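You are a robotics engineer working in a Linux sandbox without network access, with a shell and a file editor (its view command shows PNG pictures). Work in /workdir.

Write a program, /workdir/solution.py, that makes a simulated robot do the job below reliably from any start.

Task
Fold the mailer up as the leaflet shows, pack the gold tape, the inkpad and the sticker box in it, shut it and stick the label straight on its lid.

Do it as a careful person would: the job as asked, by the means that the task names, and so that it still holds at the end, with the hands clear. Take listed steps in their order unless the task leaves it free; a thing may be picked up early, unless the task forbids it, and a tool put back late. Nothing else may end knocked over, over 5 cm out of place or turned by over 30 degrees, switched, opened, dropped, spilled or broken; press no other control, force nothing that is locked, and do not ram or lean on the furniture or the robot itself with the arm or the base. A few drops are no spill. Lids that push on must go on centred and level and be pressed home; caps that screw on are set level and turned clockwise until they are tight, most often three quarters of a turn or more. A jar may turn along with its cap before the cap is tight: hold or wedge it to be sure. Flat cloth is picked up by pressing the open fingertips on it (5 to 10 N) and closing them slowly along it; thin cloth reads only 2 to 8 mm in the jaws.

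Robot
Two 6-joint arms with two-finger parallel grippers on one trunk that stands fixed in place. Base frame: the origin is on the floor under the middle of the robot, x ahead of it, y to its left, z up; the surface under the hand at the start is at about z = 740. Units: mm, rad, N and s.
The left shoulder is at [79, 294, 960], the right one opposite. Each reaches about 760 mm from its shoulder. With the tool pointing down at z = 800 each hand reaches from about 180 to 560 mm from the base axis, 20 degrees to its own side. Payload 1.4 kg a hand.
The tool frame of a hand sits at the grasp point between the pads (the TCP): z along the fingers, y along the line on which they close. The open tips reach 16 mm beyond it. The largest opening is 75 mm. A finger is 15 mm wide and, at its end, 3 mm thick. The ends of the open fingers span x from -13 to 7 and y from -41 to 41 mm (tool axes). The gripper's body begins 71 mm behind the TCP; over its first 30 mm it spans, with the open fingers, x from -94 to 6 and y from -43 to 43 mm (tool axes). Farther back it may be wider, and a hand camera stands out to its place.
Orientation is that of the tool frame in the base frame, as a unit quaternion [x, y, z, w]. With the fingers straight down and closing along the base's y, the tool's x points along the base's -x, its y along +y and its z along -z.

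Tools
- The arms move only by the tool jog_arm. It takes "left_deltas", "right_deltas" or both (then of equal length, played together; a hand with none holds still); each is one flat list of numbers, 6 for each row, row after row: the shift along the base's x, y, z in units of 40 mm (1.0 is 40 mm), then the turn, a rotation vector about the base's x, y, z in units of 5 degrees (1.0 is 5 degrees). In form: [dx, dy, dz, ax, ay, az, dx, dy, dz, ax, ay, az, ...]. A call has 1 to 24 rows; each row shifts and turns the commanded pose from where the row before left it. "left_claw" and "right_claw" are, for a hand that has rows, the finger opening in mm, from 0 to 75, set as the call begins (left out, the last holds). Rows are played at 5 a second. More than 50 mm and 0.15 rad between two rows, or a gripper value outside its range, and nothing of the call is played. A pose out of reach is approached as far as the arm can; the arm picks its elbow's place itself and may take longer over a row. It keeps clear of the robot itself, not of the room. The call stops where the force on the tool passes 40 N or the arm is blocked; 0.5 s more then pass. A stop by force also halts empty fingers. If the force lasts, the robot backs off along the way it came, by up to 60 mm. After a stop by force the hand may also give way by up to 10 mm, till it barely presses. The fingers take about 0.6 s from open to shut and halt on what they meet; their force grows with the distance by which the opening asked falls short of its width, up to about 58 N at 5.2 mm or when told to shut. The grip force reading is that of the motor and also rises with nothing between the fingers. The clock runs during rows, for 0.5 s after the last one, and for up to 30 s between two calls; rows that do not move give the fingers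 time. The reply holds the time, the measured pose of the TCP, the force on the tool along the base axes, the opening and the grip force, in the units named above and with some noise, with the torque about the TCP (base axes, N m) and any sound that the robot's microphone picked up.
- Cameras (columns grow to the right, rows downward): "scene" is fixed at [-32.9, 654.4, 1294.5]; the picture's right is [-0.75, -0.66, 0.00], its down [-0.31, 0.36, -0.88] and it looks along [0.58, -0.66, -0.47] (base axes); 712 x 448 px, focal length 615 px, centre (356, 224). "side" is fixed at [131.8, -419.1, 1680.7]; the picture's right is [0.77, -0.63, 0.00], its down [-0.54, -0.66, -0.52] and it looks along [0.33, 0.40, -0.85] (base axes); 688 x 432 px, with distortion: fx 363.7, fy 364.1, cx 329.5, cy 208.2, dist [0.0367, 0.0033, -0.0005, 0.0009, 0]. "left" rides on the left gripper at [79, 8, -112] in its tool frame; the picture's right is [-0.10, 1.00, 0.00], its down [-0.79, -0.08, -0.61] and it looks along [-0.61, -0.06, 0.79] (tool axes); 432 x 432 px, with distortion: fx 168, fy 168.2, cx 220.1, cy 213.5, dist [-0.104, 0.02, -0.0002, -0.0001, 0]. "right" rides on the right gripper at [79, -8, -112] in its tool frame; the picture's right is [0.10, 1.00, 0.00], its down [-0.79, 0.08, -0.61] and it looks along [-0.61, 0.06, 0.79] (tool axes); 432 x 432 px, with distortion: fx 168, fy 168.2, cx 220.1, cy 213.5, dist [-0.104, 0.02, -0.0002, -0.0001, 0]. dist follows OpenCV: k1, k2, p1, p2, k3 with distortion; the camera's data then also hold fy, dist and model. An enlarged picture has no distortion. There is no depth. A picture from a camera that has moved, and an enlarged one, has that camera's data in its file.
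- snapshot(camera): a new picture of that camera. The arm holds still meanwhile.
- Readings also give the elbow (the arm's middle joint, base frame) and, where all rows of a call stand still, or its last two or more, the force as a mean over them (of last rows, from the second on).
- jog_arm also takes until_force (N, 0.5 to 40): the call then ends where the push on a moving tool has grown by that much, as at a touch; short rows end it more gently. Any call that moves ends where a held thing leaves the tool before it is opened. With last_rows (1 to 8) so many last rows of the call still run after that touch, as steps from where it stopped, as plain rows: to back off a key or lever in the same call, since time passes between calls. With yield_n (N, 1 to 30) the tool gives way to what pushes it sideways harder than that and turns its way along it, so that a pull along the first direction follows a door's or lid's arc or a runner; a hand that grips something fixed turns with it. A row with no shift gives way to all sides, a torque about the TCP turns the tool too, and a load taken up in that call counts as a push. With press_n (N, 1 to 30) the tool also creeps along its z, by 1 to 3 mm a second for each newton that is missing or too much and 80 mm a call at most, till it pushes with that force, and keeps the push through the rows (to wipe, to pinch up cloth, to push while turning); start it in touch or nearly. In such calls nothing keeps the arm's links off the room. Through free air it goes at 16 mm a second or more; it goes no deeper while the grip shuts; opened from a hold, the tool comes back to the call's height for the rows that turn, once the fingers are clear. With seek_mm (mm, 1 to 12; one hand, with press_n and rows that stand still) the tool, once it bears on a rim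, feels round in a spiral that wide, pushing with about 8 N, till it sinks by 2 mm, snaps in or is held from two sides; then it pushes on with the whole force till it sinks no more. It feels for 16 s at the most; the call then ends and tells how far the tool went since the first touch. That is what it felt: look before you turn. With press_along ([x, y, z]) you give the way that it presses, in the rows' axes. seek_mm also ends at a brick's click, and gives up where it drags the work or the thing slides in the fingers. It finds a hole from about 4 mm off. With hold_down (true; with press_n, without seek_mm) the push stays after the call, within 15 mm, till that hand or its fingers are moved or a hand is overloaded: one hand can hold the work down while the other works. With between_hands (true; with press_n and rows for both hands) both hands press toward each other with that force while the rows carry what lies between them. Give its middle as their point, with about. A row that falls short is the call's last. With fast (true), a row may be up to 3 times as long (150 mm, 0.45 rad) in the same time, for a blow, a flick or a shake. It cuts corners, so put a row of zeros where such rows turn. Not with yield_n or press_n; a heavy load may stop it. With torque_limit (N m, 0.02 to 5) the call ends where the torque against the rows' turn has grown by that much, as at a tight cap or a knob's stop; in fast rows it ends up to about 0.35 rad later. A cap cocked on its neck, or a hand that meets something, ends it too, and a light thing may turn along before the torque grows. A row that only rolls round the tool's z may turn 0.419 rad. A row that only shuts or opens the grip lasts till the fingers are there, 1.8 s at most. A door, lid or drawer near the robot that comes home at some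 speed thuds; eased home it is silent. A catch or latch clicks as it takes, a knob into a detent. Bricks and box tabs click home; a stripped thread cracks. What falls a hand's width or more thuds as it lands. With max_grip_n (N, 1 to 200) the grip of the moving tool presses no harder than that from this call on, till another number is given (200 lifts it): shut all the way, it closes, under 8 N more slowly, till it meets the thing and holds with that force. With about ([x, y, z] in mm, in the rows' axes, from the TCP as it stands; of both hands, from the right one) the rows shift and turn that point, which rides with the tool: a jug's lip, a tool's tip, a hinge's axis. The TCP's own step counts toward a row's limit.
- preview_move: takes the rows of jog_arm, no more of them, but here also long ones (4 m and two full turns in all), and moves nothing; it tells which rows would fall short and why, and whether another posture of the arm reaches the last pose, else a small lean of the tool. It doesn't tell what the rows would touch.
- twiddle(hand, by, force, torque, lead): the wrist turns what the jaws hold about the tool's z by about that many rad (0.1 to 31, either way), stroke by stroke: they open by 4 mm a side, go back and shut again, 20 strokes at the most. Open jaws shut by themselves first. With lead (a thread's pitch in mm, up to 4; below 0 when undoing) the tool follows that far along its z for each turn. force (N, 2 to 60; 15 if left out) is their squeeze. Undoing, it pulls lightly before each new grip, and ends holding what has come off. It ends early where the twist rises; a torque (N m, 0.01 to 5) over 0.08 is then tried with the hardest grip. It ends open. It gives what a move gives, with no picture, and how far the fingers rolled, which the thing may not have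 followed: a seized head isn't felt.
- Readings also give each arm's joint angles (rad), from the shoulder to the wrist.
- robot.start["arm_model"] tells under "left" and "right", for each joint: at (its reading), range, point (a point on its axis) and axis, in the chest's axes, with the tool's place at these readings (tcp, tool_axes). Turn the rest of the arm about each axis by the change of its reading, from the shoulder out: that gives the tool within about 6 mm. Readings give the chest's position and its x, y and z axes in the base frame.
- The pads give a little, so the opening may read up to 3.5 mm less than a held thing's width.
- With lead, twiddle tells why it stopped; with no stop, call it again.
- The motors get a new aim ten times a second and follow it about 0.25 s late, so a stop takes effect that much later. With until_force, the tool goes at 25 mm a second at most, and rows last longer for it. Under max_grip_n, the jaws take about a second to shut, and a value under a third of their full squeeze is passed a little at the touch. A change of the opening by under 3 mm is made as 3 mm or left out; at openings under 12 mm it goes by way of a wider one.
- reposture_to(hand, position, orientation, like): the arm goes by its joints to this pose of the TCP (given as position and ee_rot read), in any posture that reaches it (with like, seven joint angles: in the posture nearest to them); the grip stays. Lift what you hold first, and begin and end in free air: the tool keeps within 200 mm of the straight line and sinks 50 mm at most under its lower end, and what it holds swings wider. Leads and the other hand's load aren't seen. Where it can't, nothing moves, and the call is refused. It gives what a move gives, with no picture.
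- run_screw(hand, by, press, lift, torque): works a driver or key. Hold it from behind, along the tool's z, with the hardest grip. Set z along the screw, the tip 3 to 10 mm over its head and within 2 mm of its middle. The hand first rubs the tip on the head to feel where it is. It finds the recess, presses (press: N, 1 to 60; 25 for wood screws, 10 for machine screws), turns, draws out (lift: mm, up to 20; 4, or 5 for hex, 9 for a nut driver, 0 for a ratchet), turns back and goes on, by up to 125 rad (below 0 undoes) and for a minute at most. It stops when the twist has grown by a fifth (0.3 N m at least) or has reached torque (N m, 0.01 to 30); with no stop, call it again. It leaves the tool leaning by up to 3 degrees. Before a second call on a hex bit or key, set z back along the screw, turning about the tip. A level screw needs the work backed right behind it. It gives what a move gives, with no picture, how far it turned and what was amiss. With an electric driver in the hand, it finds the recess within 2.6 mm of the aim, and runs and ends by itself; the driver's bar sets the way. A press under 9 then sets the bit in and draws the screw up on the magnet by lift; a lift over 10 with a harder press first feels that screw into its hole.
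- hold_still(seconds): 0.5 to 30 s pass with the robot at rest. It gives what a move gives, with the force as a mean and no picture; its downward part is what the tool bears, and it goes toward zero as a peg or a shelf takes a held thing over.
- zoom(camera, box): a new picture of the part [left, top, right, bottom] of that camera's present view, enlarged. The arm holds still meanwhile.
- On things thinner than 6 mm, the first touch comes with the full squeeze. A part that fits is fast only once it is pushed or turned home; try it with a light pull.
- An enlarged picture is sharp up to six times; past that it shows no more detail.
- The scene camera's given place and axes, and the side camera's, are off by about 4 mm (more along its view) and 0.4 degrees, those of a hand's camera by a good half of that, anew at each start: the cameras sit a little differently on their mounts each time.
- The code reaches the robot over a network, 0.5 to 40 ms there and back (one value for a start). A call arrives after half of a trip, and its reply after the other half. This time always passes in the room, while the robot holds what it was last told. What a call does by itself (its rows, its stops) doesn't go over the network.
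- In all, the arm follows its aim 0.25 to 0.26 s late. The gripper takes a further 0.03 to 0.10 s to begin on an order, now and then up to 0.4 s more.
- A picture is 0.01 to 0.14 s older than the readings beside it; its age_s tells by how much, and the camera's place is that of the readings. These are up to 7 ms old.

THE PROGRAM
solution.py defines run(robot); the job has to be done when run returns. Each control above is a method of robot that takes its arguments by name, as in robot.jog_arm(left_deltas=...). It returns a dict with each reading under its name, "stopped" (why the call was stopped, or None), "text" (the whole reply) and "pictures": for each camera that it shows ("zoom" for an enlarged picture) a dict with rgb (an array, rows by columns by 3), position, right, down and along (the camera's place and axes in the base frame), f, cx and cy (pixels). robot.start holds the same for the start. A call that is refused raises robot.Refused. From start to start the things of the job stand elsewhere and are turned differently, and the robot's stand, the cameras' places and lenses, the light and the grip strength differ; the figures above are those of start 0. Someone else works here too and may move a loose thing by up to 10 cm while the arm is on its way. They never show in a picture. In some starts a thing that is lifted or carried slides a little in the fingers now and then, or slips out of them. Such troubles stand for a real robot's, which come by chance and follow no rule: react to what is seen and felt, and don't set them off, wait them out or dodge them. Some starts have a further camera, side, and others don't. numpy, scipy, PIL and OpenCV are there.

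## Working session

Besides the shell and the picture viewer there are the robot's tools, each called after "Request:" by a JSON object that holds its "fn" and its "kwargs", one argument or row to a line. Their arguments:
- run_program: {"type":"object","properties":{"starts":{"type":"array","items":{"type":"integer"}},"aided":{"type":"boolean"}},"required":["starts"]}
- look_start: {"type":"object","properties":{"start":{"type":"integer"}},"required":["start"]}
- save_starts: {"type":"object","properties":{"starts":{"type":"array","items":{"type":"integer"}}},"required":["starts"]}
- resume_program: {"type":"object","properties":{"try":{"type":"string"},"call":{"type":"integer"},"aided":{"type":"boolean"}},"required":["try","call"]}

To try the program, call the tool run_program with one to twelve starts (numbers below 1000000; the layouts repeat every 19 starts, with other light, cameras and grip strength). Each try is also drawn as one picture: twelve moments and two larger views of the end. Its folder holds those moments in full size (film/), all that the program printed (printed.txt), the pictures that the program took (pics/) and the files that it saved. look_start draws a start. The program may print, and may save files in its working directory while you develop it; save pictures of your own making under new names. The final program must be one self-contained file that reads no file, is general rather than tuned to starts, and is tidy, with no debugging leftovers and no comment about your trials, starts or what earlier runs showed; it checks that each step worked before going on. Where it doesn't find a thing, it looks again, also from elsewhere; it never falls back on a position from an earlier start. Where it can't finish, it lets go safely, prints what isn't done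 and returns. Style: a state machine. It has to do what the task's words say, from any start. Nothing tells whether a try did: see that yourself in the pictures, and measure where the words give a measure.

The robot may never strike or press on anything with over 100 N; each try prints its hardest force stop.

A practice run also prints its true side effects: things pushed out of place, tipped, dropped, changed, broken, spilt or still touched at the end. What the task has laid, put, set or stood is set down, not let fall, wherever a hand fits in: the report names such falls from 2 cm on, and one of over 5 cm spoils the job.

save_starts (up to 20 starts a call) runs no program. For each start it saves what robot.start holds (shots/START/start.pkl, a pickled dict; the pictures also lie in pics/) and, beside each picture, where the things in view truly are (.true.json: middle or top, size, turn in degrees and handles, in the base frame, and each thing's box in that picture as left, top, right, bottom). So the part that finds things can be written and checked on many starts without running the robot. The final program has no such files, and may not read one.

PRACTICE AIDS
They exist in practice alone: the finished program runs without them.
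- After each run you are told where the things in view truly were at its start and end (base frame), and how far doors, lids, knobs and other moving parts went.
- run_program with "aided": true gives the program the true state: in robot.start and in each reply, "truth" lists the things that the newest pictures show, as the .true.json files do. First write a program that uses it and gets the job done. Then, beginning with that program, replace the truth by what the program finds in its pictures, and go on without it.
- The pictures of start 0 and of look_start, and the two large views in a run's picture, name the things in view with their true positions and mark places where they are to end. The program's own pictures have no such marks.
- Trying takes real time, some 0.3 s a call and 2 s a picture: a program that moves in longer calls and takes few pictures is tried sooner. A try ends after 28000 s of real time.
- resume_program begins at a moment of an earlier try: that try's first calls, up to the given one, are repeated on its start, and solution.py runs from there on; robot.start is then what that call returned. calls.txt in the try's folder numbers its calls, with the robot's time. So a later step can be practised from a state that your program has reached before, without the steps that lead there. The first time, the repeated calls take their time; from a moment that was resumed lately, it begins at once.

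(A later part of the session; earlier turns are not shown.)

```bash
cd /workdir; cat src/h_job.py
```

```text
# ---------------------------------------------------------------- the job

HOLD = 12                       # N with which the mailer is held down by its front wall


def strip_of(arm):
    return [arm.name + " " + part for part in ("outer", "top", "inner")]


def ears_of(arm):
    return [arm.name + " " + part for part in ("front ear", "back ear")]


class Folding(Bench):
    """The steps that make a box of the blank."""

    @staticmethod
    def check_grip(arm):
        if arm.width < 1:
            raise Trouble("the card is not in the jaws")

    def check_angle(self, name, least):
        if self.mailer.angle(name) < least:
            raise Trouble("the crease of the %s stays at %.0f degrees" % (name, self.mailer.angle(name)))

    def front_key(self, arm, y, out, angle, tilt=0, push=(0, 0, 0), width=CARD):
        """The hand astride the front wall, with the wall and the floor at some angles."""
        angles = {"front": angle, "floor": tilt}
        t = self.pose(arm, self.spot(arm, "front", angles, -83, y), -90, 0, out, pitch=angle + tilt - 90)
        return Key(t, width, self.toward(arm, push), angles)

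    def plan_hoist(self, arm, tilt, steps=7):
        """Takes the front wall's raised edge and lifts the floor by it, as nearly upright as the arms' reach allows."""
        top, slope = np.interp(self.belief["place"][0], (425, 470), (82, 62)), tilt + self.mailer.angle("front")

        def keys_for(y, out, angle):
            aside = max(0, 51 * np.sin((angle - slope) * DEG) - 31) * arm.side
            t = self.front_key(arm, y, out, angle - tilt, tilt).frame
            keys = [Key(t @ frame([0, -aside, 10 - back]), 75, angles={"floor": tilt}) for back in (40, 0)]
            for share, up in zip(np.linspace(0, 1, steps), np.linspace(3, top, steps)):
                push = 4 * (share > 0) * vec(np.sin(up * DEG), 0, np.cos(up * DEG))
                keys.append(self.front_key(arm, y, out, angle + share * (top + 13 - angle) - up, up, push, 0))
            return keys

        return self.room.choose(arm, keys_for, around((45, 12, 1, 2), (25, 6, 2, 2), (62, 5, 1, 3)), ("front",))

    def plan_raising(self, arm):
        works = [self.plan_flick(arm, 11), self.plan_flick(arm), self.plan_hoist(arm, 12)]
        nearer = np.interp(self.belief["place"][0], (425, 470), (0, 12))
        stances = around((103 - nearer, 4, 1, 2), (15, 15, 2, 3), (-90 + nearer, 10, 2, 2), (31, 6, 2, 2))
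        return self.plan_hold(works, 70 - 2 * nearer, 20, stances)

    def is_creased(self):
        return self.mailer.angle("back") > 24

    def well_placed(self):
        """Whether the blank faces the robot, with room on the board for a fingertip in front of it."""
        board, (x, y, yaw) = self.room.blocks["board"], self.belief["place"]
        edge = carry(inverse(board.frame) @ self.mailer.frame, [-102.3, 50, 0])[0] + board.half[0]
        log('placed', self.belief["place"], 'edge %.0f' % edge)  #DEV
        return abs(wrapped(yaw, 360)) < 16 and edge > 6 and 345 < x < 495 - abs(y) / 3 and merit_of(self.plan_raising, self.left) > -4.5

    def goal(self):
        board = self.room.blocks["board"].frame
        x, y, _ = carry(inverse(board), [400, 0, 0])
        return board @ frame([np.clip(x, -66, max(-7, x - 43)), np.clip(y, -45, 25), 6])

    def arrange(self):
        """Pushes the blank round till it faces the robot, within good reach."""
        course = None
        for _ in range(14):
            if self.is_creased() or self.well_placed():
                return
            course = course or Course(self.room, self.goal())
            self.shove(course)
        raise Trouble("the blank does not come into place")

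    def seize(self, plan):
        """Closes the jaws on the edge of the front wall."""
        self.reach(plan)
        self.rig.settle(plan.arm, within=2.5, tries=2)
        self.follow(plan, plan.keys[1:2], 60)
        self.follow(plan, plan.keys[2:3], 15, 2)
        self.check_grip(plan.arm)
        return plan

    def hoist(self, arm, other):
        """With the other hand holding the back wall down, lifts the floor so that the crease between them takes a set."""
        self.approach(lambda: self.plan_flick(arm))
        self.hold(self.approach(lambda: self.plan_raising(arm), arm))
        self.look(arm, scene=False)
        self.flick(arm)
        self.mailer.expect("floor", 13, 6)
        self.mailer.expect("back", 0, 0.5)
        self.look(arm, scene=False)
        plan = self.seize(self.plan_hoist(arm, self.mailer.angle("floor")))
        log('hoist', plan.option)  #DEV
        self.follow(plan, plan.keys[3:], 70, 1)
        self.robot.hold_still(seconds=5)
        self.follow(plan, [key._replace(push=0 * Z) for key in plan.keys[:1:-1] if key.angles["floor"] > 32], 90)
        self.mailer.expect("floor", 40, 6)
        self.stand_by(other)
        self.follow(plan, self.crank(plan, (45, 30), (68, 12)), 70)
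        self.mailer.expect("back", 0.65 * (plan.keys[-1].angles["floor"] - 9), 8)
        return plan

    def crank(self, plan, *angles):
        """Keys for a hand that holds the front wall, each given by the angles of that and of the floor."""
        return [self.front_key(plan.arm, *plan.option[:2], front, floor, vec(-1, 0, -3) * (floor <= 0), 0) for front, floor in angles]

    def raise_walls(self):
        """Gets hold of the front wall and works the creases of that and of the back wall loose."""
        arm, other = self.rig.arms
        self.stand_by(other)
        if self.is_creased():
            self.gauge_front(arm, other)
            plan = self.seize(self.plan_hoist(arm, 0, 1))
        else:
            plan = self.hoist(arm, other)
        self.follow(plan, self.crank(plan, (85, 0), (100, -1)), 25, 1)
        self.mailer.expect("floor", 0, 1)
        self.mailer.expect("front", 95, 4)
        self.belief.loosen("lid", 3)
        self.look(other, arm, slid=10)
        self.check_grip(arm)
        with self.mailer.supposing({"front": 70}):
            place = self.place_for(lambda: [self.hold_for_front(self.plan_front(arm)), self.hold_for_back(self.plan_back(arm))])[0]
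        self.belief.reset("place", place, 2)
        self.follow(plan, self.crank(plan, (100, -1), (112, -1)), 50)
        self.robot.hold_still(seconds=4)
        self.rig.move(arm, self.crank(plan, (70, 0))[0].frame, speed=60, push=0 * Z)
        self.ungrip(arm, 50, 70)
        self.mailer.expect("front", 65, 8)
        self.stand_by(arm)
        self.look(arm, other, slid=8)

    def gauge_front(self, *arms):
        return self.gauge(["front"], [-65, 0, 35], arms, 110)

    def plan_front(self, arm):
        return self.plan_bend(arm, "front", (-90, 35), 230, [(-45, 15, 33)])

    def plan_back(self, arm, upright=92, cranks=4):
        """Sweeps the lid upright by its wing, grips that and cranks the back wall over."""
        start = self.mailer.angle("back")

        def keys_for(out, x, most):
            def key(angle, width, push=(0, 0, 0), away=0):
                cock = max(0, 92 - angle)
                point = self.spot(arm, "back", {"back": angle}, x, 100)
                t = self.pose(arm, point, -90, 0, out, pitch=90 - angle - cock)
                aside = (196 - x) * np.sin(cock * DEG) - width / 2 + away if width else 0
                return Key(t @ frame(arm.side * aside * Y), width, self.toward(arm, push), {"back": min(angle, LIMIT)})

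            keys = [key(start, 75, away=10)] + [key(a, 75) for a in np.linspace(start, upright, 4)] + [key(upright, 0)]
            keys.insert(0, keys[0]._replace(frame=shifted(keys[0].frame, self.toward(arm, (0, 45, 15)))))
            return keys + [key(a, 0, (-1, 0, -4)) for a in np.linspace(105, most, cranks)]

        return self.room.choose(arm, keys_for, around((30, 5, 1, 4), (172, 10, 2, 0), (143, 7, 3, 0)), ("lid", "flap", arm.name + " wing"), enough=4)

    def hold_for_front(self, plan):
        return self.plan_hold([plan], 26, 22, around((24, 4, 1, 1), (35, 12, 3, 2), (-100, 10, 1, 4), (41, 5, 3, 1)))

    def hold_for_back(self, plan):
        sweep = plan._replace(keys=plan.keys[:7], shapes=plan.shapes[:7])
        return self.plan_hold([sweep], 30, 14, around((-5, 5, 1, 1), (69, 9, 5, 1), (-90, 15, 1, 1), (35, 6, 3, 1)))

    def plan_overbend(self, arm):
        """Presses on the back wall while that leans over the floor."""
        def keys_for(y, yaw, out):
            t = self.against(self.pose(arm, self.spot(arm, "back", {}, 94, y, 0), yaw, 0, out), 0, "back", {})[0]
            return [Key(shifted(t, up * Z), 0, self.toward(arm, push * vec(-0.34, 0, -0.94))) for up, push in ((20, 0), (0, 0), (0, 16))]

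        options = around((50, 8, 2, 3), (-70, 20, 2, 2), (15, 5, 2, 3))
        return self.room.choose(arm, keys_for, options, ("back", "lid"), self.room.other(arm))

    def set_front(self):
        """Overbends the front wall, so that it stays upright."""
        arm, other = self.rig.arms
        self.gauge_front(arm, other)
        plan = self.approach(lambda: self.plan_front(arm))
        self.hold(self.hold_for_front(plan))
        self.look(arm, scene=False)
        plan = self.plan_front(arm)
        self.reach(plan)
        force = self.bend(plan, "front", 146, 18)
        self.rig.withdraw(arm, 40)
        for hand in self.rig.arms:
            self.mailer.expect(hand.name + " front ear", -12, 8)
        self.look(arm, slid=3)
        if not self.gauge_front(arm) and force < 4:
            raise Trouble("the finger has missed the front wall")
        self.check_angle("front", 73)

    def set_back(self):
        """Overbends the back wall, so that it stays upright."""
        arm, other = self.rig.arms
        plan = self.plan_back(arm)
        self.reach(plan)
        self.let_go(other)
        self.hold(self.hold_for_back(plan))
        self.follow(plan, plan.keys[1:6], 70, 1)
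        self.follow(plan, plan.keys[6:7], 45, 2)
        self.let_go(other)
        self.mailer.expect("back", 92, 4)
        self.stand_by(other)
        self.follow(plan, plan.keys[7:], 70, 1)
        self.mailer.expect("back", 135, 5)
        self.mailer.expect("lid", 8, 4)
        self.look(other, slid=6)
        over = self.plan_overbend(other)
        self.reach(over)
        self.follow(over, over.keys[1:2], 30)
        self.rig.press(other, over.keys[2].push, rows=6)
        self.robot.hold_still(seconds=7)
        self.S('overbent', other)  #DEV
        self.stand_by(other)
        self.follow(plan, [key._replace(push=0.5 * key.push) for key in plan.keys[-2:6:-1]], 50)
        self.rig.grip(arm, 75, 6)
        self.rig.withdraw(arm, 70)
        for name, angle, spread in (("back", 86, 6), ("lid", 0, 4), ("left back ear", -10, 10), ("right back ear", -10, 10)):
            self.mailer.expect(name, angle, spread)
        self.look(other, arm, slid=10)
        self.check_angle("back", 74)

    def place_for(self, plan_works, yaw=0):
        """A place of the mailer that suits some pieces of work, and the space that they take up there."""
        places = around((405, 25, 4, 3), (20, 30, 5, 7), (yaw, 12, 1, 1))
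        between = [(cost + 1, place + (0, 15, 0)) for cost, place in places]
        place = self.room.best_place(plan_works, sorted(places + between, key=lambda option: option[0]))
        with self.mailer.supposing({"place": place}):
            return place, sum((work.shapes for work in plan_works()), [])

    def plan_grip(self, arm, place, others):
        """A grip on the front wall that can be taken here and kept at another place, where its keys lie."""
        angle, held = self.mailer.angle("front"), 91 if self.latched else 87

        def keys_for(y, out):
            key = self.front_key(arm, y, out, angle, width=36)
            keys = [key._replace(frame=key.frame @ frame(-45 * Z)), key, key._replace(width=0),
                    self.front_key(arm, y, out, held, 0, (0, 0, -HOLD), 0)]
            if len(self.latched) < 2:                           # tipping the floor lets a finger get under a side strip
                keys.append(self.front_key(arm, y, out, held - 8, 8 if self.latched else 11, (0, 0, 1), 0))
            return keys

        options = [(cost, option) for cost, option in around((50, 8, 2, 2), (25, 5, 3, 4))
                   if self.room.spare(arm, keys_for(*option)[:2], ("front",))[0] > -3]
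        with self.mailer.supposing({"place": place}):
            return self.room.choose(arm, keys_for, options, ("front",), others, enough=5)

    def grip_front(self, arm, place, others=()):
        """Grips the front wall, slides the mailer to a place and holds it down there, clear of some other shapes."""
        if others and merit_of(self.plan_grip, arm, place, others) < -2:    # no one grip suits both places
            self.slide(arm, place)
            self.look(arm, slid=4)
        now, plan = self.mailer.frame, self.plan_grip(arm, place, others)
        with self.mailer.supposing({"place": place}):
            keys = [key._replace(frame=now @ inverse(self.mailer.frame) @ key.frame) for key in plan.keys[:3]]
        self.reach(plan._replace(keys=keys))
        self.follow(plan, keys[1:2], 60)
        self.follow(plan, keys[2:], 60, 3)
        self.check_grip(arm)
        self.follow(plan, plan.keys[2:3], 50)
        self.follow(plan, [plan.keys[3]._replace(push=-2 * Z)], 15)
        self.rig.press(arm, plan.keys[3].push)
        self.belief.reset("place", place, [2, 2, 1])
        self.mailer.expect("front", min(plan.keys[3].angles["front"], 90), 2)
        return plan

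    def slide(self, arm, place):
        self.grip_front(arm, place)
        self.ungrip(arm)

    def ungrip(self, arm, width=36, away=55):
        if arm.push.any():
            self.rig.press(arm, np.zeros(3), rows=2)
        self.rig.grip(arm, width)
        self.rig.withdraw(arm, away)

    def plan_ear(self, arm, which):
        name = "%s %s ear" % (arm.name, which)
        if which == "front":
            return self.plan_bend(arm, name, (-75, 119), 55, [(-5, 3, 31), (52, 5, 32), (58, 4, 31)])
        return self.plan_bend(arm, name, (74, 120), 55, [(21, 3, 36), (50, 12, 35), (72, 17, 34), (60, 30, 39)])

    def fold_ear(self, arm, which, force):
        plan = self.plan_ear(arm, which)
        self.reach(plan)
        self.bend(plan, "%s %s ear" % (arm.name, which), 115 + 5 * force, force)
        self.rig.withdraw(arm, 45)

    def side_key(self, arm, x, back, y, z, width, out=0, push=(0, 0, 0), angles=(90, 90, 90)):
        """The hand at a side wall, its jaws closing across that."""
        t = self.pose(arm, vec(x, y, z), 0, 0, out) @ frame(axes=turn(-back * DEG * Y))
        return Key(t, width, self.toward(arm, push), dict(zip(strip_of(arm), angles)))

    def plan_sweep(self, arm):
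        """Gets under a side strip and sweeps it up and over the ears."""
        strip = strip_of(arm)

        def keys_for(x, first, back):
            keys = [self.side_key(arm, x, first, y, z, 0, 44, angles=(a, 0, 0)) for y, z, a in ((214, 16, 0), (208, 4, 0), (186, 4, 6))]
            for a, b, out, width in ((15, 0, 44, 0), (30, 0, 41, 0), (50, 0, 34, 0), (70, 0, 25, 0), (90, 0, 17, 0),
                                     (91, 22, 14, 28), (91, 46, 14, 56), (91, 70, 17, 56), (91, 92, 20, 56)):
                angles = dict(zip(strip, (a, b, 0)))
                _, y, z = self.spot(arm, strip[2], angles, x, 176, 0)
                way = min(a + 1.3 * b, 175) * DEG
                key = self.side_key(arm, x, np.interp(a, (15, 90), (first, back)), y, z, width, out,
                                    (2.3 if b else 1.3) * vec(0, -np.sin(way), np.cos(way)), (a, b, 0))
                keys.append(key._replace(frame=self.against(key.frame, 0, strip[2], angles)[0] @ frame(arm.side * width / 2 * Y)))
            return keys + [self.side_key(arm, x, back, 74, 44, 40, 19, (0, -0.5, -2.5), (90, 80, 20)),
                           self.side_key(arm, x, back, 82, 40, 22, 12, (0, 0, -4), (90, 80, 45))]

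        return self.room.choose(arm, keys_for, around((-14, 6, 2, 1), (12, 7, 1, 2), (24, 4, 2, 3)), ("board", *strip, *ears_of(arm)), enough=5)

    def plan_latch(self, arm):
        """Pushes the inner wall down with the open fingers, pinches it home and rocks its tab into the slot."""
        def keys_for(x, back):
            keys = [self.side_key(arm, x, back, *rest) for rest in (
                (82, 41, 22, 12, (0, 0, -4), (90, 88, 35)), (83, 30, 22, 5, (0, 0, -4), (90, 90, 55)),
                (80, 12, 30, 0, (0, 0, -1), (90, 90, 62)), (87.6, 13, 0))]
            corner = carry(self.mailer.frame, [0, arm.side * 90, 52])
            return keys + [keys[-1]._replace(frame=about(corner, self.toward(arm, X) * arm.side * rock * DEG) @ keys[-1].frame,
                                             push=-10 * Z) for rock in (0, 10, 21)]

        return self.room.choose(arm, keys_for, around((-14, 6, 2, 1), (24, 4, 2, 3)),
                                ("board", "floor", *strip_of(arm), *ears_of(arm)), enough=3)

    def seat(self, arm):
        """Presses on top of a side wall, so that its tab goes all the way in."""
        def keys_for(x, out, back):
            return [Key(self.pose(arm, vec(x, 87, z), -90, back, out), 24, -push * Z) for z, push in ((68, 0), (55, 1), (52, 16))]

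        plan = self.room.choose(arm, keys_for, around((-8, 6, 2, 1), (0, 5, 1, 2), (0, 4, 0, 2)), (*strip_of(arm), *ears_of(arm)),
                                self.room.other(arm), enough=5)
        self.reach(plan)
        self.rig.settle(arm, within=1.5, tries=2)
        self.follow(plan, plan.keys[1:2], 25)
        self.follow(plan, plan.keys[2:], 4, 5)
        self.S('seated', arm)  #DEV
        self.let_go(arm)

    def gauge(self, names, point, arms, radius=75):
        """Measures the angles of some panels in enlarged pictures of a point of the mailer. Tells whether all were seen."""
        views, seen = [self.close_up(arm.name, carry(self.mailer.frame, point), radius) for arm in arms], True
        self.before(views)  #DEV
        for name in names:
            angle, merit = self.mailer.gauge(views, name, -44 if "ear" in name else 0, 124)
            if merit > 0.06:
                self.mailer.expect(name, angle, 3)
            else:
                seen = False
            log('#%d gauge' % self.robot.n, name, angle, '%.2f' % merit, 'true', truth_of(sum(self.robot.truths[-4:], []))[1].get(name))  #DEV
        return seen

    def fold_ears(self, arm):
        """With the other hand holding the front wall, bends both ears of one side in."""
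        def plan_works():
            with self.mailer.supposing(dict.fromkeys(ears_of(arm), 88)):
                works = [self.plan_sweep(arm), self.plan_latch(arm)._replace(shapes=[])]
            return works + [self.plan_ear(arm, "back"), self.plan_ear(arm, "front")]

        other = self.rig.other(arm)
        self.stand_by(arm)
        self.look(arm, scene=False)
        self.gauge(ears_of(arm), [0, arm.side * 100, 35], [arm], 100)
        self.holder = self.grip_front(other, *self.place_for(plan_works))
        self.reach(self.plan_ear(arm, "back"))
        self.look(arm, other, slid=4)
        for force in (5, 6.5, 8):
            slack = [which for which in ("back", "front") if self.mailer.angle("%s %s ear" % (arm.name, which)) < 78]
            if not slack:
                break
            for which in slack:
                self.fold_ear(arm, which, force)
            self.belief.loosen("back", 8)
            self.look(arm, other, slid=5)
            if not self.gauge(ears_of(arm), [0, arm.side * 95, 35], [arm]):
                raise Trouble("an ear is not where it should be")
        for name in ears_of(arm):
            self.check_angle(name, 70)
        if not self.latched:                                    # bending its ear has pushed the back wall outward
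            plan = self.plan_back(arm, 100, 0)
            self.reach(plan)
            self.follow(plan, plan.keys[1:6], 70, 3)
            self.S('righted', arm)  #DEV
            self.follow(plan, plan.keys[3:4], 30)
            self.rig.withdraw(arm, 60)
            self.mailer.expect("back", 86, 4)

    def roll(self, arm):
        """Raises a side wall and rolls its inner wall over the ears."""
        other, holder = self.rig.other(arm), self.holder
        plan = self.plan_sweep(arm)
        self.reach(plan)
        self.follow(holder, holder.keys[4:], 30, 1)
        self.follow(plan, plan.keys[1:3], 30)
        self.S('under', arm)  #DEV
        self.follow(holder, [holder.keys[3]._replace(push=0 * Z)], 30)
        self.rig.press(other, -HOLD * Z)
        self.mailer.expect(arm.name + " outer", 5, 3)
        self.look(other, slid=4)
        plan = self.plan_sweep(arm)
        self.follow(plan, plan.keys[3:8], 50)
        self.follow(plan, plan.keys[8:12], 35, 1)
        self.S('astride', arm)  #DEV
        self.follow(plan, plan.keys[12:13], 20, 1)
        self.S('D', arm)  #DEV
        self.follow(plan, plan.keys[13:], 20, 12)
        self.S('E', arm)  #DEV
        for name, angle, spread in zip(strip_of(arm), (89, 92 if self.latched else 70, 40), (3, 8, 14)):
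            self.mailer.expect(name, angle, spread)
        for name in ears_of(arm):
            self.mailer.expect(name, 90, 0.5)
        self.ungrip(other)
        self.look(other, slid=6)
        log('back %.0f front %.0f' % (self.mailer.angle("back"), self.mailer.angle("front")))  #DEV
        if self.latched or self.mailer.angle("back") > 80:
            self.stand_by(other)
        else:
            prop = self.plan_back(other, 97, 0)
            self.reach(prop)
            self.follow(prop, prop.keys[1:6], 70)
            self.follow(prop, prop.keys[6:7], 45, 2)
            self.mailer.expect("back", 90, 3)
            self.belief.loosen("lid", 2)
            self.look(arm, slid=4)

    def latch(self, arm):
        """Locks the tab of a rolled side wall in its slot."""
        other = self.rig.other(arm)
        plan, clicks = self.plan_latch(arm), self.rig.clicks
        self.follow(plan, plan.keys[:2], 20, 8)
        self.S('forked', arm)  #DEV
        if gap(arm.hand(), arm.goal())[0] > 14:
            raise Trouble("the inner wall does not go down")
        for attempt in range(3):
            self.follow(plan, [plan.keys[2]._replace(frame=plan.keys[2 + bool(attempt)].frame)], 30, max_grip_n=200)
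            self.follow(plan, plan.keys[3:4], 20, 3)
            self.S('pinched', arm)  #DEV
            self.follow(plan, plan.keys[4:], 35, 2, max_grip_n=22 + 6 * attempt)
            self.S('rocked', arm)  #DEV
            self.rig.press(arm, np.zeros(3), rest=1)
            if self.rig.clicks > clicks:
                break
        self.rig.grip(arm, 50, max_grip_n=200)
        self.rig.move(arm, arm.goal() @ frame(-10 * Z), shifted(plan.keys[3].frame @ frame(-55 * Z), 10 * Z), speed=70)
        for name, angle in zip((*strip_of(arm), "front", "back"), (89.5, 88, 92, 88, 88)):
            self.mailer.expect(name, angle, 1.5)
        self.look(arm, slid=5)
        self.seat(arm)
        if not other.claw:
            self.ungrip(other, 60, 60)
        self.stand_by(arm)
        self.look(arm, other, slid=10)
        if self.rig.clicks == clicks:
            raise Trouble("the tab has not clicked")
        self.latched.append(arm.name)
        for name in (*strip_of(arm), *ears_of(arm)):
            self.mailer.lock(name, 89.5)
        for name in ("front", "back"):
            self.mailer.lock(name, 89)
```

```bash
cd /workdir; cat src/e_room.py src/j_main.py
```

```text
# ---------------------------------------------------------------- room to move in

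def lattice(*spans):
    """All points of a grid, each axis given as (from, to, count)."""
    return np.stack(np.meshgrid(*[np.linspace(*span) for span in spans]), -1).reshape(-1, len(spans))


def skin(corners, pitch):
    """Points all over a solid that is made of stacked rectangles."""
    points = []
    for a, b in zip(corners.reshape(-1, 4, 3), corners.reshape(-1, 4, 3)[1:]):
        for level in np.linspace(a, b, int(abs(b - a).max() / pitch) + 2):
            for i, j in ((0, 1), (1, 3), (3, 2), (2, 0)):
                points += list(np.linspace(level[i], level[j], int(abs(level[j] - level[i]).max() / pitch) + 1, False))
    return vec(*points)


def cloud_of(name):
    low, high = PANELS[name].outline.min(0), PANELS[name].outline.max(0)
    grid = lattice(*[(a, b, int((b - a) / 8) + 2) for a, b in zip(low, high)], (CARD / 2, CARD / 2, 1))
    corners = np.c_[PANELS[name].outline, np.full(len(PANELS[name].outline), CARD / 2)]
    return np.vstack([RIMS[name][0], corners, grid[PANELS[name].covers(grid)]])


SKINS = [skin(corners, pitch) for (_, corners), pitch in zip(BODY + 2 * FINGER, [22] * 4 + [7, 12, 18] * 2)]
CLOUDS = {name: cloud_of(name) for name in PANELS}
BALL_RADII = vec(72, 72, 62, 51, 42, 42, 42, 38, 38, 38)        # from the elbow along the forearm and the wrist motor
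FINGERTIPS = (4, 5, 7, 8, 10)
Key = namedtuple("Key", "frame width push angles", defaults=(np.zeros(3), None))
Plan = namedtuple("Plan", "arm keys shapes merit option")


@lru_cache(64)
def card_cloud(base, angles):
    frames = panel_frames(np.frombuffer(base).reshape(4, 4), dict(angles))
    return {name: carry(frames[name], CLOUDS[name]) for name in PANELS}


def around(*spans):
    """Options and their costs, cheapest first. Each span is (liked value, step, steps down, steps up)."""
    counts = lattice(*[(-down, up, down + up + 1) for _, _, down, up in spans])
    costs = 0.35 * (abs(counts) ** 1.4).sum(1)
    liked, steps = vec(*spans).T[:2]
    return [(costs[k], liked + steps * counts[k]) for k in np.argsort(costs, kind="stable")]


def merit_of(plan_for, *arguments):
    """How good a plan would be."""
    try:
        return plan_for(*arguments).merit
    except Trouble:
        return -np.inf


class Shape:
    """The space that an arm takes up in one posture: truly, or as the robot reckons it when it keeps clear of itself."""

    def __init__(self, arm, q, width, truly=True):
        t, axes, joints = arm.linkage(q + arm.error(q, 0)) if truly else arm.chain(q)
        self.posture, self.hand = (arm, q.copy(), width), t if truly else t @ frame(TIP * Z)
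        self.solids = arm.solids(self.hand, width)
        self.skin = np.vstack([carry(t, points) for (t, _, _), points in zip(self.solids, SKINS)])
        self.stem = self.skin[carry(inverse(self.hand), self.skin)[:, 2] < -20]
        for t, planes, corners in arm.cargo * truly:
            self.solids.append((self.hand @ t, planes, corners))
            self.skin = np.vstack([self.skin, carry(self.hand @ t, skin(corners, 15))])
        wrist = carry(self.hand, [-44, 0, -188])
        elbow = joints[2] + 45 * cross(unit(joints[3] - joints[2]), axes[2])
        self.balls = np.vstack([np.linspace(elbow, joints[3], 7), wrist + np.outer([0, 35, 66], arm.side * axes[4])])

    @cached_property
    def reckoned(self):
        return Shape(*self.posture, False)

    def distance(self, points, skip=()):
        """About how far the nearest of some points is from the arm; below zero inside it."""
        least = (np.linalg.norm(points[::4, None] - self.balls, axis=2) - BALL_RADII).min()
        local = carry(inverse(self.hand), points)
        points = points[(abs(local - [10, 0, -105]) < [150, 110, 155]).all(1)]
        for k, (t, planes, _) in enumerate(self.solids):
            if k not in skip and len(points):
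                planes = planes @ inverse(t)
                least = min(least, (planes[:, :3] @ points.T + planes[:, 3:]).max(0).min())
        return min(least, 45)

    def clearance(self, other):
        links = (np.linalg.norm(self.balls[:, None] - other.balls, axis=2) - BALL_RADII[:, None] - BALL_RADII).min() - 3
        return min(self.distance(other.skin), other.distance(self.skin), links)

    def apart(self, other):
        """The room to spare toward the other arm."""
        room = self.clearance(other) - 9
        return room if room > 33 else min(room, self.reckoned.clearance(other.reckoned) - 13)


class Block:
    """A box that the arms keep away from."""

    def __init__(self, place, size, margin):
        self.frame, self.half, self.margin = place, vec(*size) / 2, margin

    def solid(self):
        x, y, z = self.half
        return hull((-z, -x, x, -y, y), (z, -x, x, -y, y))

    def distances(self, points):
        beyond = abs(carry(inverse(self.frame), points)) - self.half
        return np.linalg.norm(np.maximum(beyond, 0), axis=-1) + np.minimum(beyond.max(-1), 0)


class Room:
    """Tells how much room a posture leaves, and finds clear ways."""

    def __init__(self, rig, mailer):
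        self.rig, self.mailer, self.random = rig, mailer, np.random.default_rng(0)
        self.hasty, self.wary = False, 0                        # only few options are tried; more room is sought
        self.blocks = {"trunk": Block(frame([-60, 0, 435]), (400, 1000, 870), 16)}
        for arm in rig.arms:
            self.blocks[arm.name + " shoulder"] = Block(frame(arm.points[0]), (90, 90, 120), 10)

    def card(self, angles=None):
        """Points all over each panel, with some creases at other angles than now."""
        angles = {**self.mailer.angles(), **(angles or {})}
        return card_cloud(self.mailer.frame.tobytes(), tuple(angles.items()))

    def gaps(self, shape, card, touch=(), others=()):
        """The room to spare toward each thing. The fingers may meet the things named in touch."""
        gaps = {}
        for name, block in self.blocks.items():
            points = shape.skin if name not in touch else shape.balls if name == "label" else shape.stem
            gaps[name] = min(block.distances(points).min(), block.distances(shape.balls[2:]).min() - 40) - block.margin
        if gaps["trunk"] < 60:
            gaps["trunk"] = min(gaps["trunk"], self.blocks["trunk"].distances(shape.reckoned.skin).min() - 27)
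        spared = [points for name, points in card.items() if name not in touch]
        touched = [points for name, points in card.items() if name in touch]
        if spared:
            gaps["card"] = shape.distance(np.vstack(spared))
        if touched:
            gaps["work"] = shape.distance(np.vstack(touched), FINGERTIPS)
        if others:
            gaps["other arm"] = min(map(shape.apart, others))
        return gaps

    def other(self, arm):
        other = self.rig.other(arm)
        return [Shape(other, other.aim, other.claw)] + [Shape(other, other.sent, other.claw)] * int(other.push.any())

    def spare(self, arm, keys, touch=(), others=(), floor=-np.inf):
        """The least room along some key poses, and the arm's shapes there. Gives up below a floor."""
        q, least, shapes = None, np.inf, []
        number = -1  #DEV
        for key in keys:
            number += 1  #DEV
            q = arm.solve(key.frame, q)
            if q is None:
                self.tight = "reach", number  #DEV
                return -np.inf, []
            shapes.append(Shape(arm, q, key.width))
            pushed = q + arm.strain(q, key.push)
            gaps = self.gaps(shapes[-1], self.card(key.angles), touch, others)
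            gaps["joints"] = 100 * (min(arm.room(q), arm.room(pushed) + 0.06) - 0.1)
            if np.linalg.norm(key.push) > 2:
                shapes.append(Shape(arm, pushed, key.width))
                gaps["aim"] = min(map(shapes[-1].apart, others), default=np.inf)
            if min(gaps.values()) < least: self.tight = min(gaps, key=gaps.get), number  #DEV
            least = min(least, *gaps.values())
            if least <= floor:
                break
        return least, shapes

    def choose(self, arm, keys_for, options, touch=(), others=(), enough=8):
        """Of options in the order of their cost, the one that best combines low cost with room."""
        best, choice, enough = -16, None, enough + self.wary
        for cost, option in options[:7 + 2 * self.wary if self.hasty else 200]:
            if enough - cost <= best:
                break
            keys = keys_for(*option)
            room, shapes = self.spare(arm, keys, touch, others, best + cost)
            if min(room, enough) - cost > best and room > -6:
                best, choice = min(room, enough) - cost, Plan(arm, keys, shapes, room - cost, option)
                said = option, room, self.tight  #DEV
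        if choice is None:
            if self.hasty: raise Trouble("hasty")  #DEV
            r = [(float(np.round(self.spare(arm, keys_for(*o), touch, others)[0])), self.tight, vec(*o).round().tolist()) for _, o in options[:40]]; log("no plan", keys_for.__qualname__.split(".")[-3], arm.name[0], r[:1], max(r, default=0))  #DEV
            raise Trouble("the %s hand has no room for this" % arm.name)
        if (DRY > 1 or said[1] < 0) and not self.hasty: log("plan", keys_for.__qualname__.split(".")[-3], arm.name[0], vec(*said[0]), "room %.0f" % said[1], *said[2])  #DEV
        return choice

    def lies_free(self):
        """The room between the card and the other things, and between its floor and the board's edge."""
        card, board = self.card(), self.blocks["board"]
        inside = (board.half - abs(carry(inverse(board.frame), card["floor"])))[:, :2].min()
        points = np.vstack(list(card.values()))
        return min(inside, *(block.distances(points).min() - block.margin for name, block in self.blocks.items()
                             if name not in ("board", "table")))

    def best_place(self, plan_works, places):
        """Of some places that the mailer can slide to, the one that best suits some pieces of work."""
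        now, least, best, choice = self.mailer.belief["place"].copy(), min(self.lies_free(), 8), -np.inf, None
        for cost, place in places:
            if 6 + self.wary - cost <= best:
                break
            try:
                self.hasty = True
                for share in (1, 0.7, 0.4):
                    with self.mailer.supposing({"place": now + share * (place - now)}):
                        if self.lies_free() < least:
                            raise Trouble("something is in the way")
                with self.mailer.supposing({"place": place}):
                    merit = min(6 + self.wary, *(work.merit for work in plan_works())) - cost
                if merit > best:
                    best, choice = merit, place
            except Trouble:
                continue
            finally:
                self.hasty = False
        log("place", choice, "%.1f" % best)  #DEV
        return now if choice is None else choice

    def way(self, arm, q, width, extra=0):
        """Postures along a clear way from the arm's last aim to another one. It may be tight only near its ends."""
        card, other = self.card(), self.other(arm)
        ends = [Shape(arm, posture, width) for posture in (arm.aim, q)]
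        rooms = [self.gaps(end, card, (), other) for end in ends]

        def clear(posture):
            shape = Shape(arm, posture, width)
            grown = [0.2 * max(gap(shape.hand, end.hand)[0] - 25, 0) - 1.5 for end in ends]
            return all(room >= min(10 + extra, rooms[0][name] + grown[0], rooms[1][name] + grown[1])
                       for name, room in self.gaps(shape, card, (), other).items())

        def passable(a, b):
            hands = [arm.chain(a + (b - a) * share)[0] for share in (0, 0.5, 1)]
            distance, angle = np.add(gap(*hands[:2]), gap(*hands[1:]))
            postures = list(np.linspace(b, a, int(distance / 14 + angle / 0.14) + 1, False))
            return all(map(clear, postures[::4] + postures[2::4] + postures[1::2]))

        if passable(arm.aim, q):
            return [arm.aim, q]
        trees = [[arm.aim]], [[q]]                              # clear ways that lead from either end
        for attempt in range(400):
            tree, wild = trees[attempt % 2], attempt >= 16
            stops = tree[self.random.integers(len(tree)) * wild]
            back, up = self.random.uniform(0, 80, 2) if wild else [12 * (attempt // 2 + 1)] * 2
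            scatter, spin = self.random.uniform(-1, 1, (2, 3)) * [[100], [0.5]] * wild * self.random.uniform()
            hand = arm.linkage(stops[-1] + arm.error(stops[-1], 0))[0]
            stop = arm.solve(shifted(hand @ frame(-back * Z, turn(spin)), up * Z + scatter), stops[-1])
            if stop is not None and passable(stops[-1], stop):
                tree.append(stops + [stop])
                facing = trees[1 - attempt % 2]
                for rest in facing[-1], min(facing, key=lambda way: np.linalg.norm(way[-1] - stop)):
                    if passable(stop, rest[-1]):
                        return (tree[-1] + rest[::-1])[::-1 if attempt % 2 else 1]
        raise Trouble("the %s hand has no clear way" % arm.name)

    def paced(self, arm, stops, width, speed):
        """Joint rows along a way. The joints trail unequally, so the rows are short where there is little room."""
        def length(a, b):
            parts = arm.levers(a) * (b - a)[:, None]
            return max(np.linalg.norm(parts.sum(0)), 1.5 * np.linalg.norm(parts[3:].sum(0)), 240 * abs(b - a).max())

        card, other = self.card(), self.other(arm)
        postures = np.vstack([np.linspace(a, b, int(length(a, b) / 15) + 1, False) for a, b in zip(stops, stops[1:])] + stops[-1:])
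        rooms = [min(self.gaps(Shape(arm, posture, width), card, (), other).values()) for posture in postures]
        times = np.cumsum([0] + [length(a, b) / np.clip(5.5 * min(rooms[k:k + 5]), 45, speed) + 1e-6
                                 for k, (a, b) in enumerate(zip(postures, postures[1:]))])
        ticks = np.linspace(0, times[-1], int(5 * times[-1]) + 2)
        return list(np.transpose([np.interp(ticks, times, joint) for joint in postures.T]))

    def travel(self, arm, target, claw=None, speed=220, extra=0):
        """Brings the fingertips through free air to a frame."""
        q, claw = arm.solve(target), arm.claw if claw is None else claw
        if q is None:
            raise Trouble("the %s hand cannot reach %s" % (arm.name, target[:3, 3].round()))
        before, *during = (min(self.gaps(Shape(arm, arm.aim, width), self.card()).values())
                           for width in np.linspace(arm.claw, claw, 4))
        at_once = min(during) >= min(before - 1, 5)
        width = claw if at_once else arm.claw
        rows = [arm.aim] * int(at_once * abs(claw - arm.claw) / 25) + self.paced(arm, self.way(arm, q, width, extra), width, speed)
        rows[-1:-1] = [q + share * (rows[-2] - q) for share in (0.4, 0.12)]
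        late = 0 if at_once else len(rows) // 2
        if late:
            self.rig.play({arm: rows[:late + 1]}, None, 0, {arm: np.zeros(3)})
        self.rig.play({arm: rows[late:]}, {arm: claw}, 1, {arm: np.zeros(3)})
        if arm.adrift:
            self.rig.anchor(arm)
        else:
            self.rig.learn_drag(arm)


# ---------------------------------------------------------------- the state machine

State = namedtuple("State", "action following fallback creases", defaults=((),))
TRIES = 4


class Job(Finishing):
    """Goes from state to state. After trouble it lets go, looks again and takes up the work at a fallback state."""

    def states(self):
        """For each state: what it does, which comes next, which after trouble, and the creases that it bends."""
        left, right = self.rig.arms
        return {"survey": State(self.survey, "arrange", "survey"),
                "arrange": State(self.arrange, "raise walls", "arrange"),
                "raise walls": State(self.raise_walls, "front wall", "arrange", ["front", "back"]),
                "front wall": State(self.set_front, "back wall", "front wall", ["front"]),
                "back wall": State(self.set_back, "left ears", "back wall", ["back"]),
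                "left ears": State(partial(self.fold_ears, left), "left wall", "left ears", ears_of(left)),
                "left wall": State(partial(self.roll, left), "left tab", "left ears", strip_of(left)),
                "left tab": State(partial(self.latch, left), "right ears", "left ears", strip_of(left)),
                "right ears": State(partial(self.fold_ears, right), "right wall", "right ears", ears_of(right)),
                "right wall": State(partial(self.roll, right), "right tab", "right ears", strip_of(right)),
                "right tab": State(partial(self.latch, right), "fetch goods", "right ears", strip_of(right)),
                "fetch goods": State(self.fetch_goods, "turn box", "fetch goods"),
                "turn box": State(self.turn_box, "first good", "fetch goods"),
                "first good": State(self.pack, "second good", "first good"),
                "second good": State(self.pack, "third good", "second good"),
                "third good": State(self.pack, "left wing", "third good"),
                "left wing": State(partial(self.fold_wing, left), "right wing", "left wing", ["left wing"]),
                "right wing": State(partial(self.fold_wing, right), "place box", "right wing", ["right wing"]),
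                "place box": State(self.place_box, "flap", "place box"),
                "flap": State(self.twist_flap, "lid", "place box", ["flap"]),
                "lid": State(self.shut, "peel label", "left wing", ["flap", "lid"]),
                "peel label": State(self.peel_label, "lay label", "peel label"),
                "lay label": State(self.lay_label, "smooth label", "lay label"),
                "smooth label": State(self.smooth_label, "done", "smooth label")}

    def recover(self, creases):
        """Lets go of the card, takes both hands aside and looks at the mailer anew."""
        for arm in self.rig.arms:
            with suppress(Trouble):
                self.rig.press(arm, np.zeros(3), rows=2)
                if not arm.cargo:
                    self.rig.grip(arm, max(arm.width + 12, 30) if arm.width < 50 else arm.claw, max_grip_n=200)
                self.rig.withdraw(arm, 35, 5, 60)
        self.mailer.expect("back", self.mailer.angle("back") + self.mailer.angle("floor"), 5)
        self.mailer.expect("floor", 0, 0.5)
        if "feeder" in self.room.blocks:
            for arm in self.rig.arms:
                with suppress(Trouble):
                    self.stand_by(arm)
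            for name in creases:                                # they have sprung back, or were left half bent
                self.mailer.expect(name, 0.6 * self.mailer.angle(name) + 5, 22)
            self.look(*self.rig.arms, slid=15)

    def give_up(self, undone):
        """Puts back what a hand still carries and tells what is left to do."""
        for arm in self.rig.arms:
            if arm.cargo:
                with suppress(Exception):
                    self.room.travel(arm, self.way_back[0].frame)
                    self.rig.move(arm, *(key.frame for key in self.way_back), speed=40)
                    arm.cargo = []
                    self.ungrip(arm, arm.width + 20, 60)
        print("Not done: " + ", ".join(undone))

    def work(self, name="survey"):
        states = self.states()
        while name != "done":
            state, self.room.wary = states[name], 4 * self.failures[name]
            if self.entering(name): return  #DEV
            try:
                state.action()
                name = state.following
            except Exception as trouble:
                print("%s: %s" % (name, trouble))
                log('TROUBLE', trace())  #DEV
                with suppress(Exception):
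                    self.recover(state.creases)
                self.failures[name] += 1
                if self.failures[name] == TRIES:
                    return self.give_up(list(states)[list(states).index(name):])
                name = state.fallback


def run(robot):
    Job(robot).work()
```

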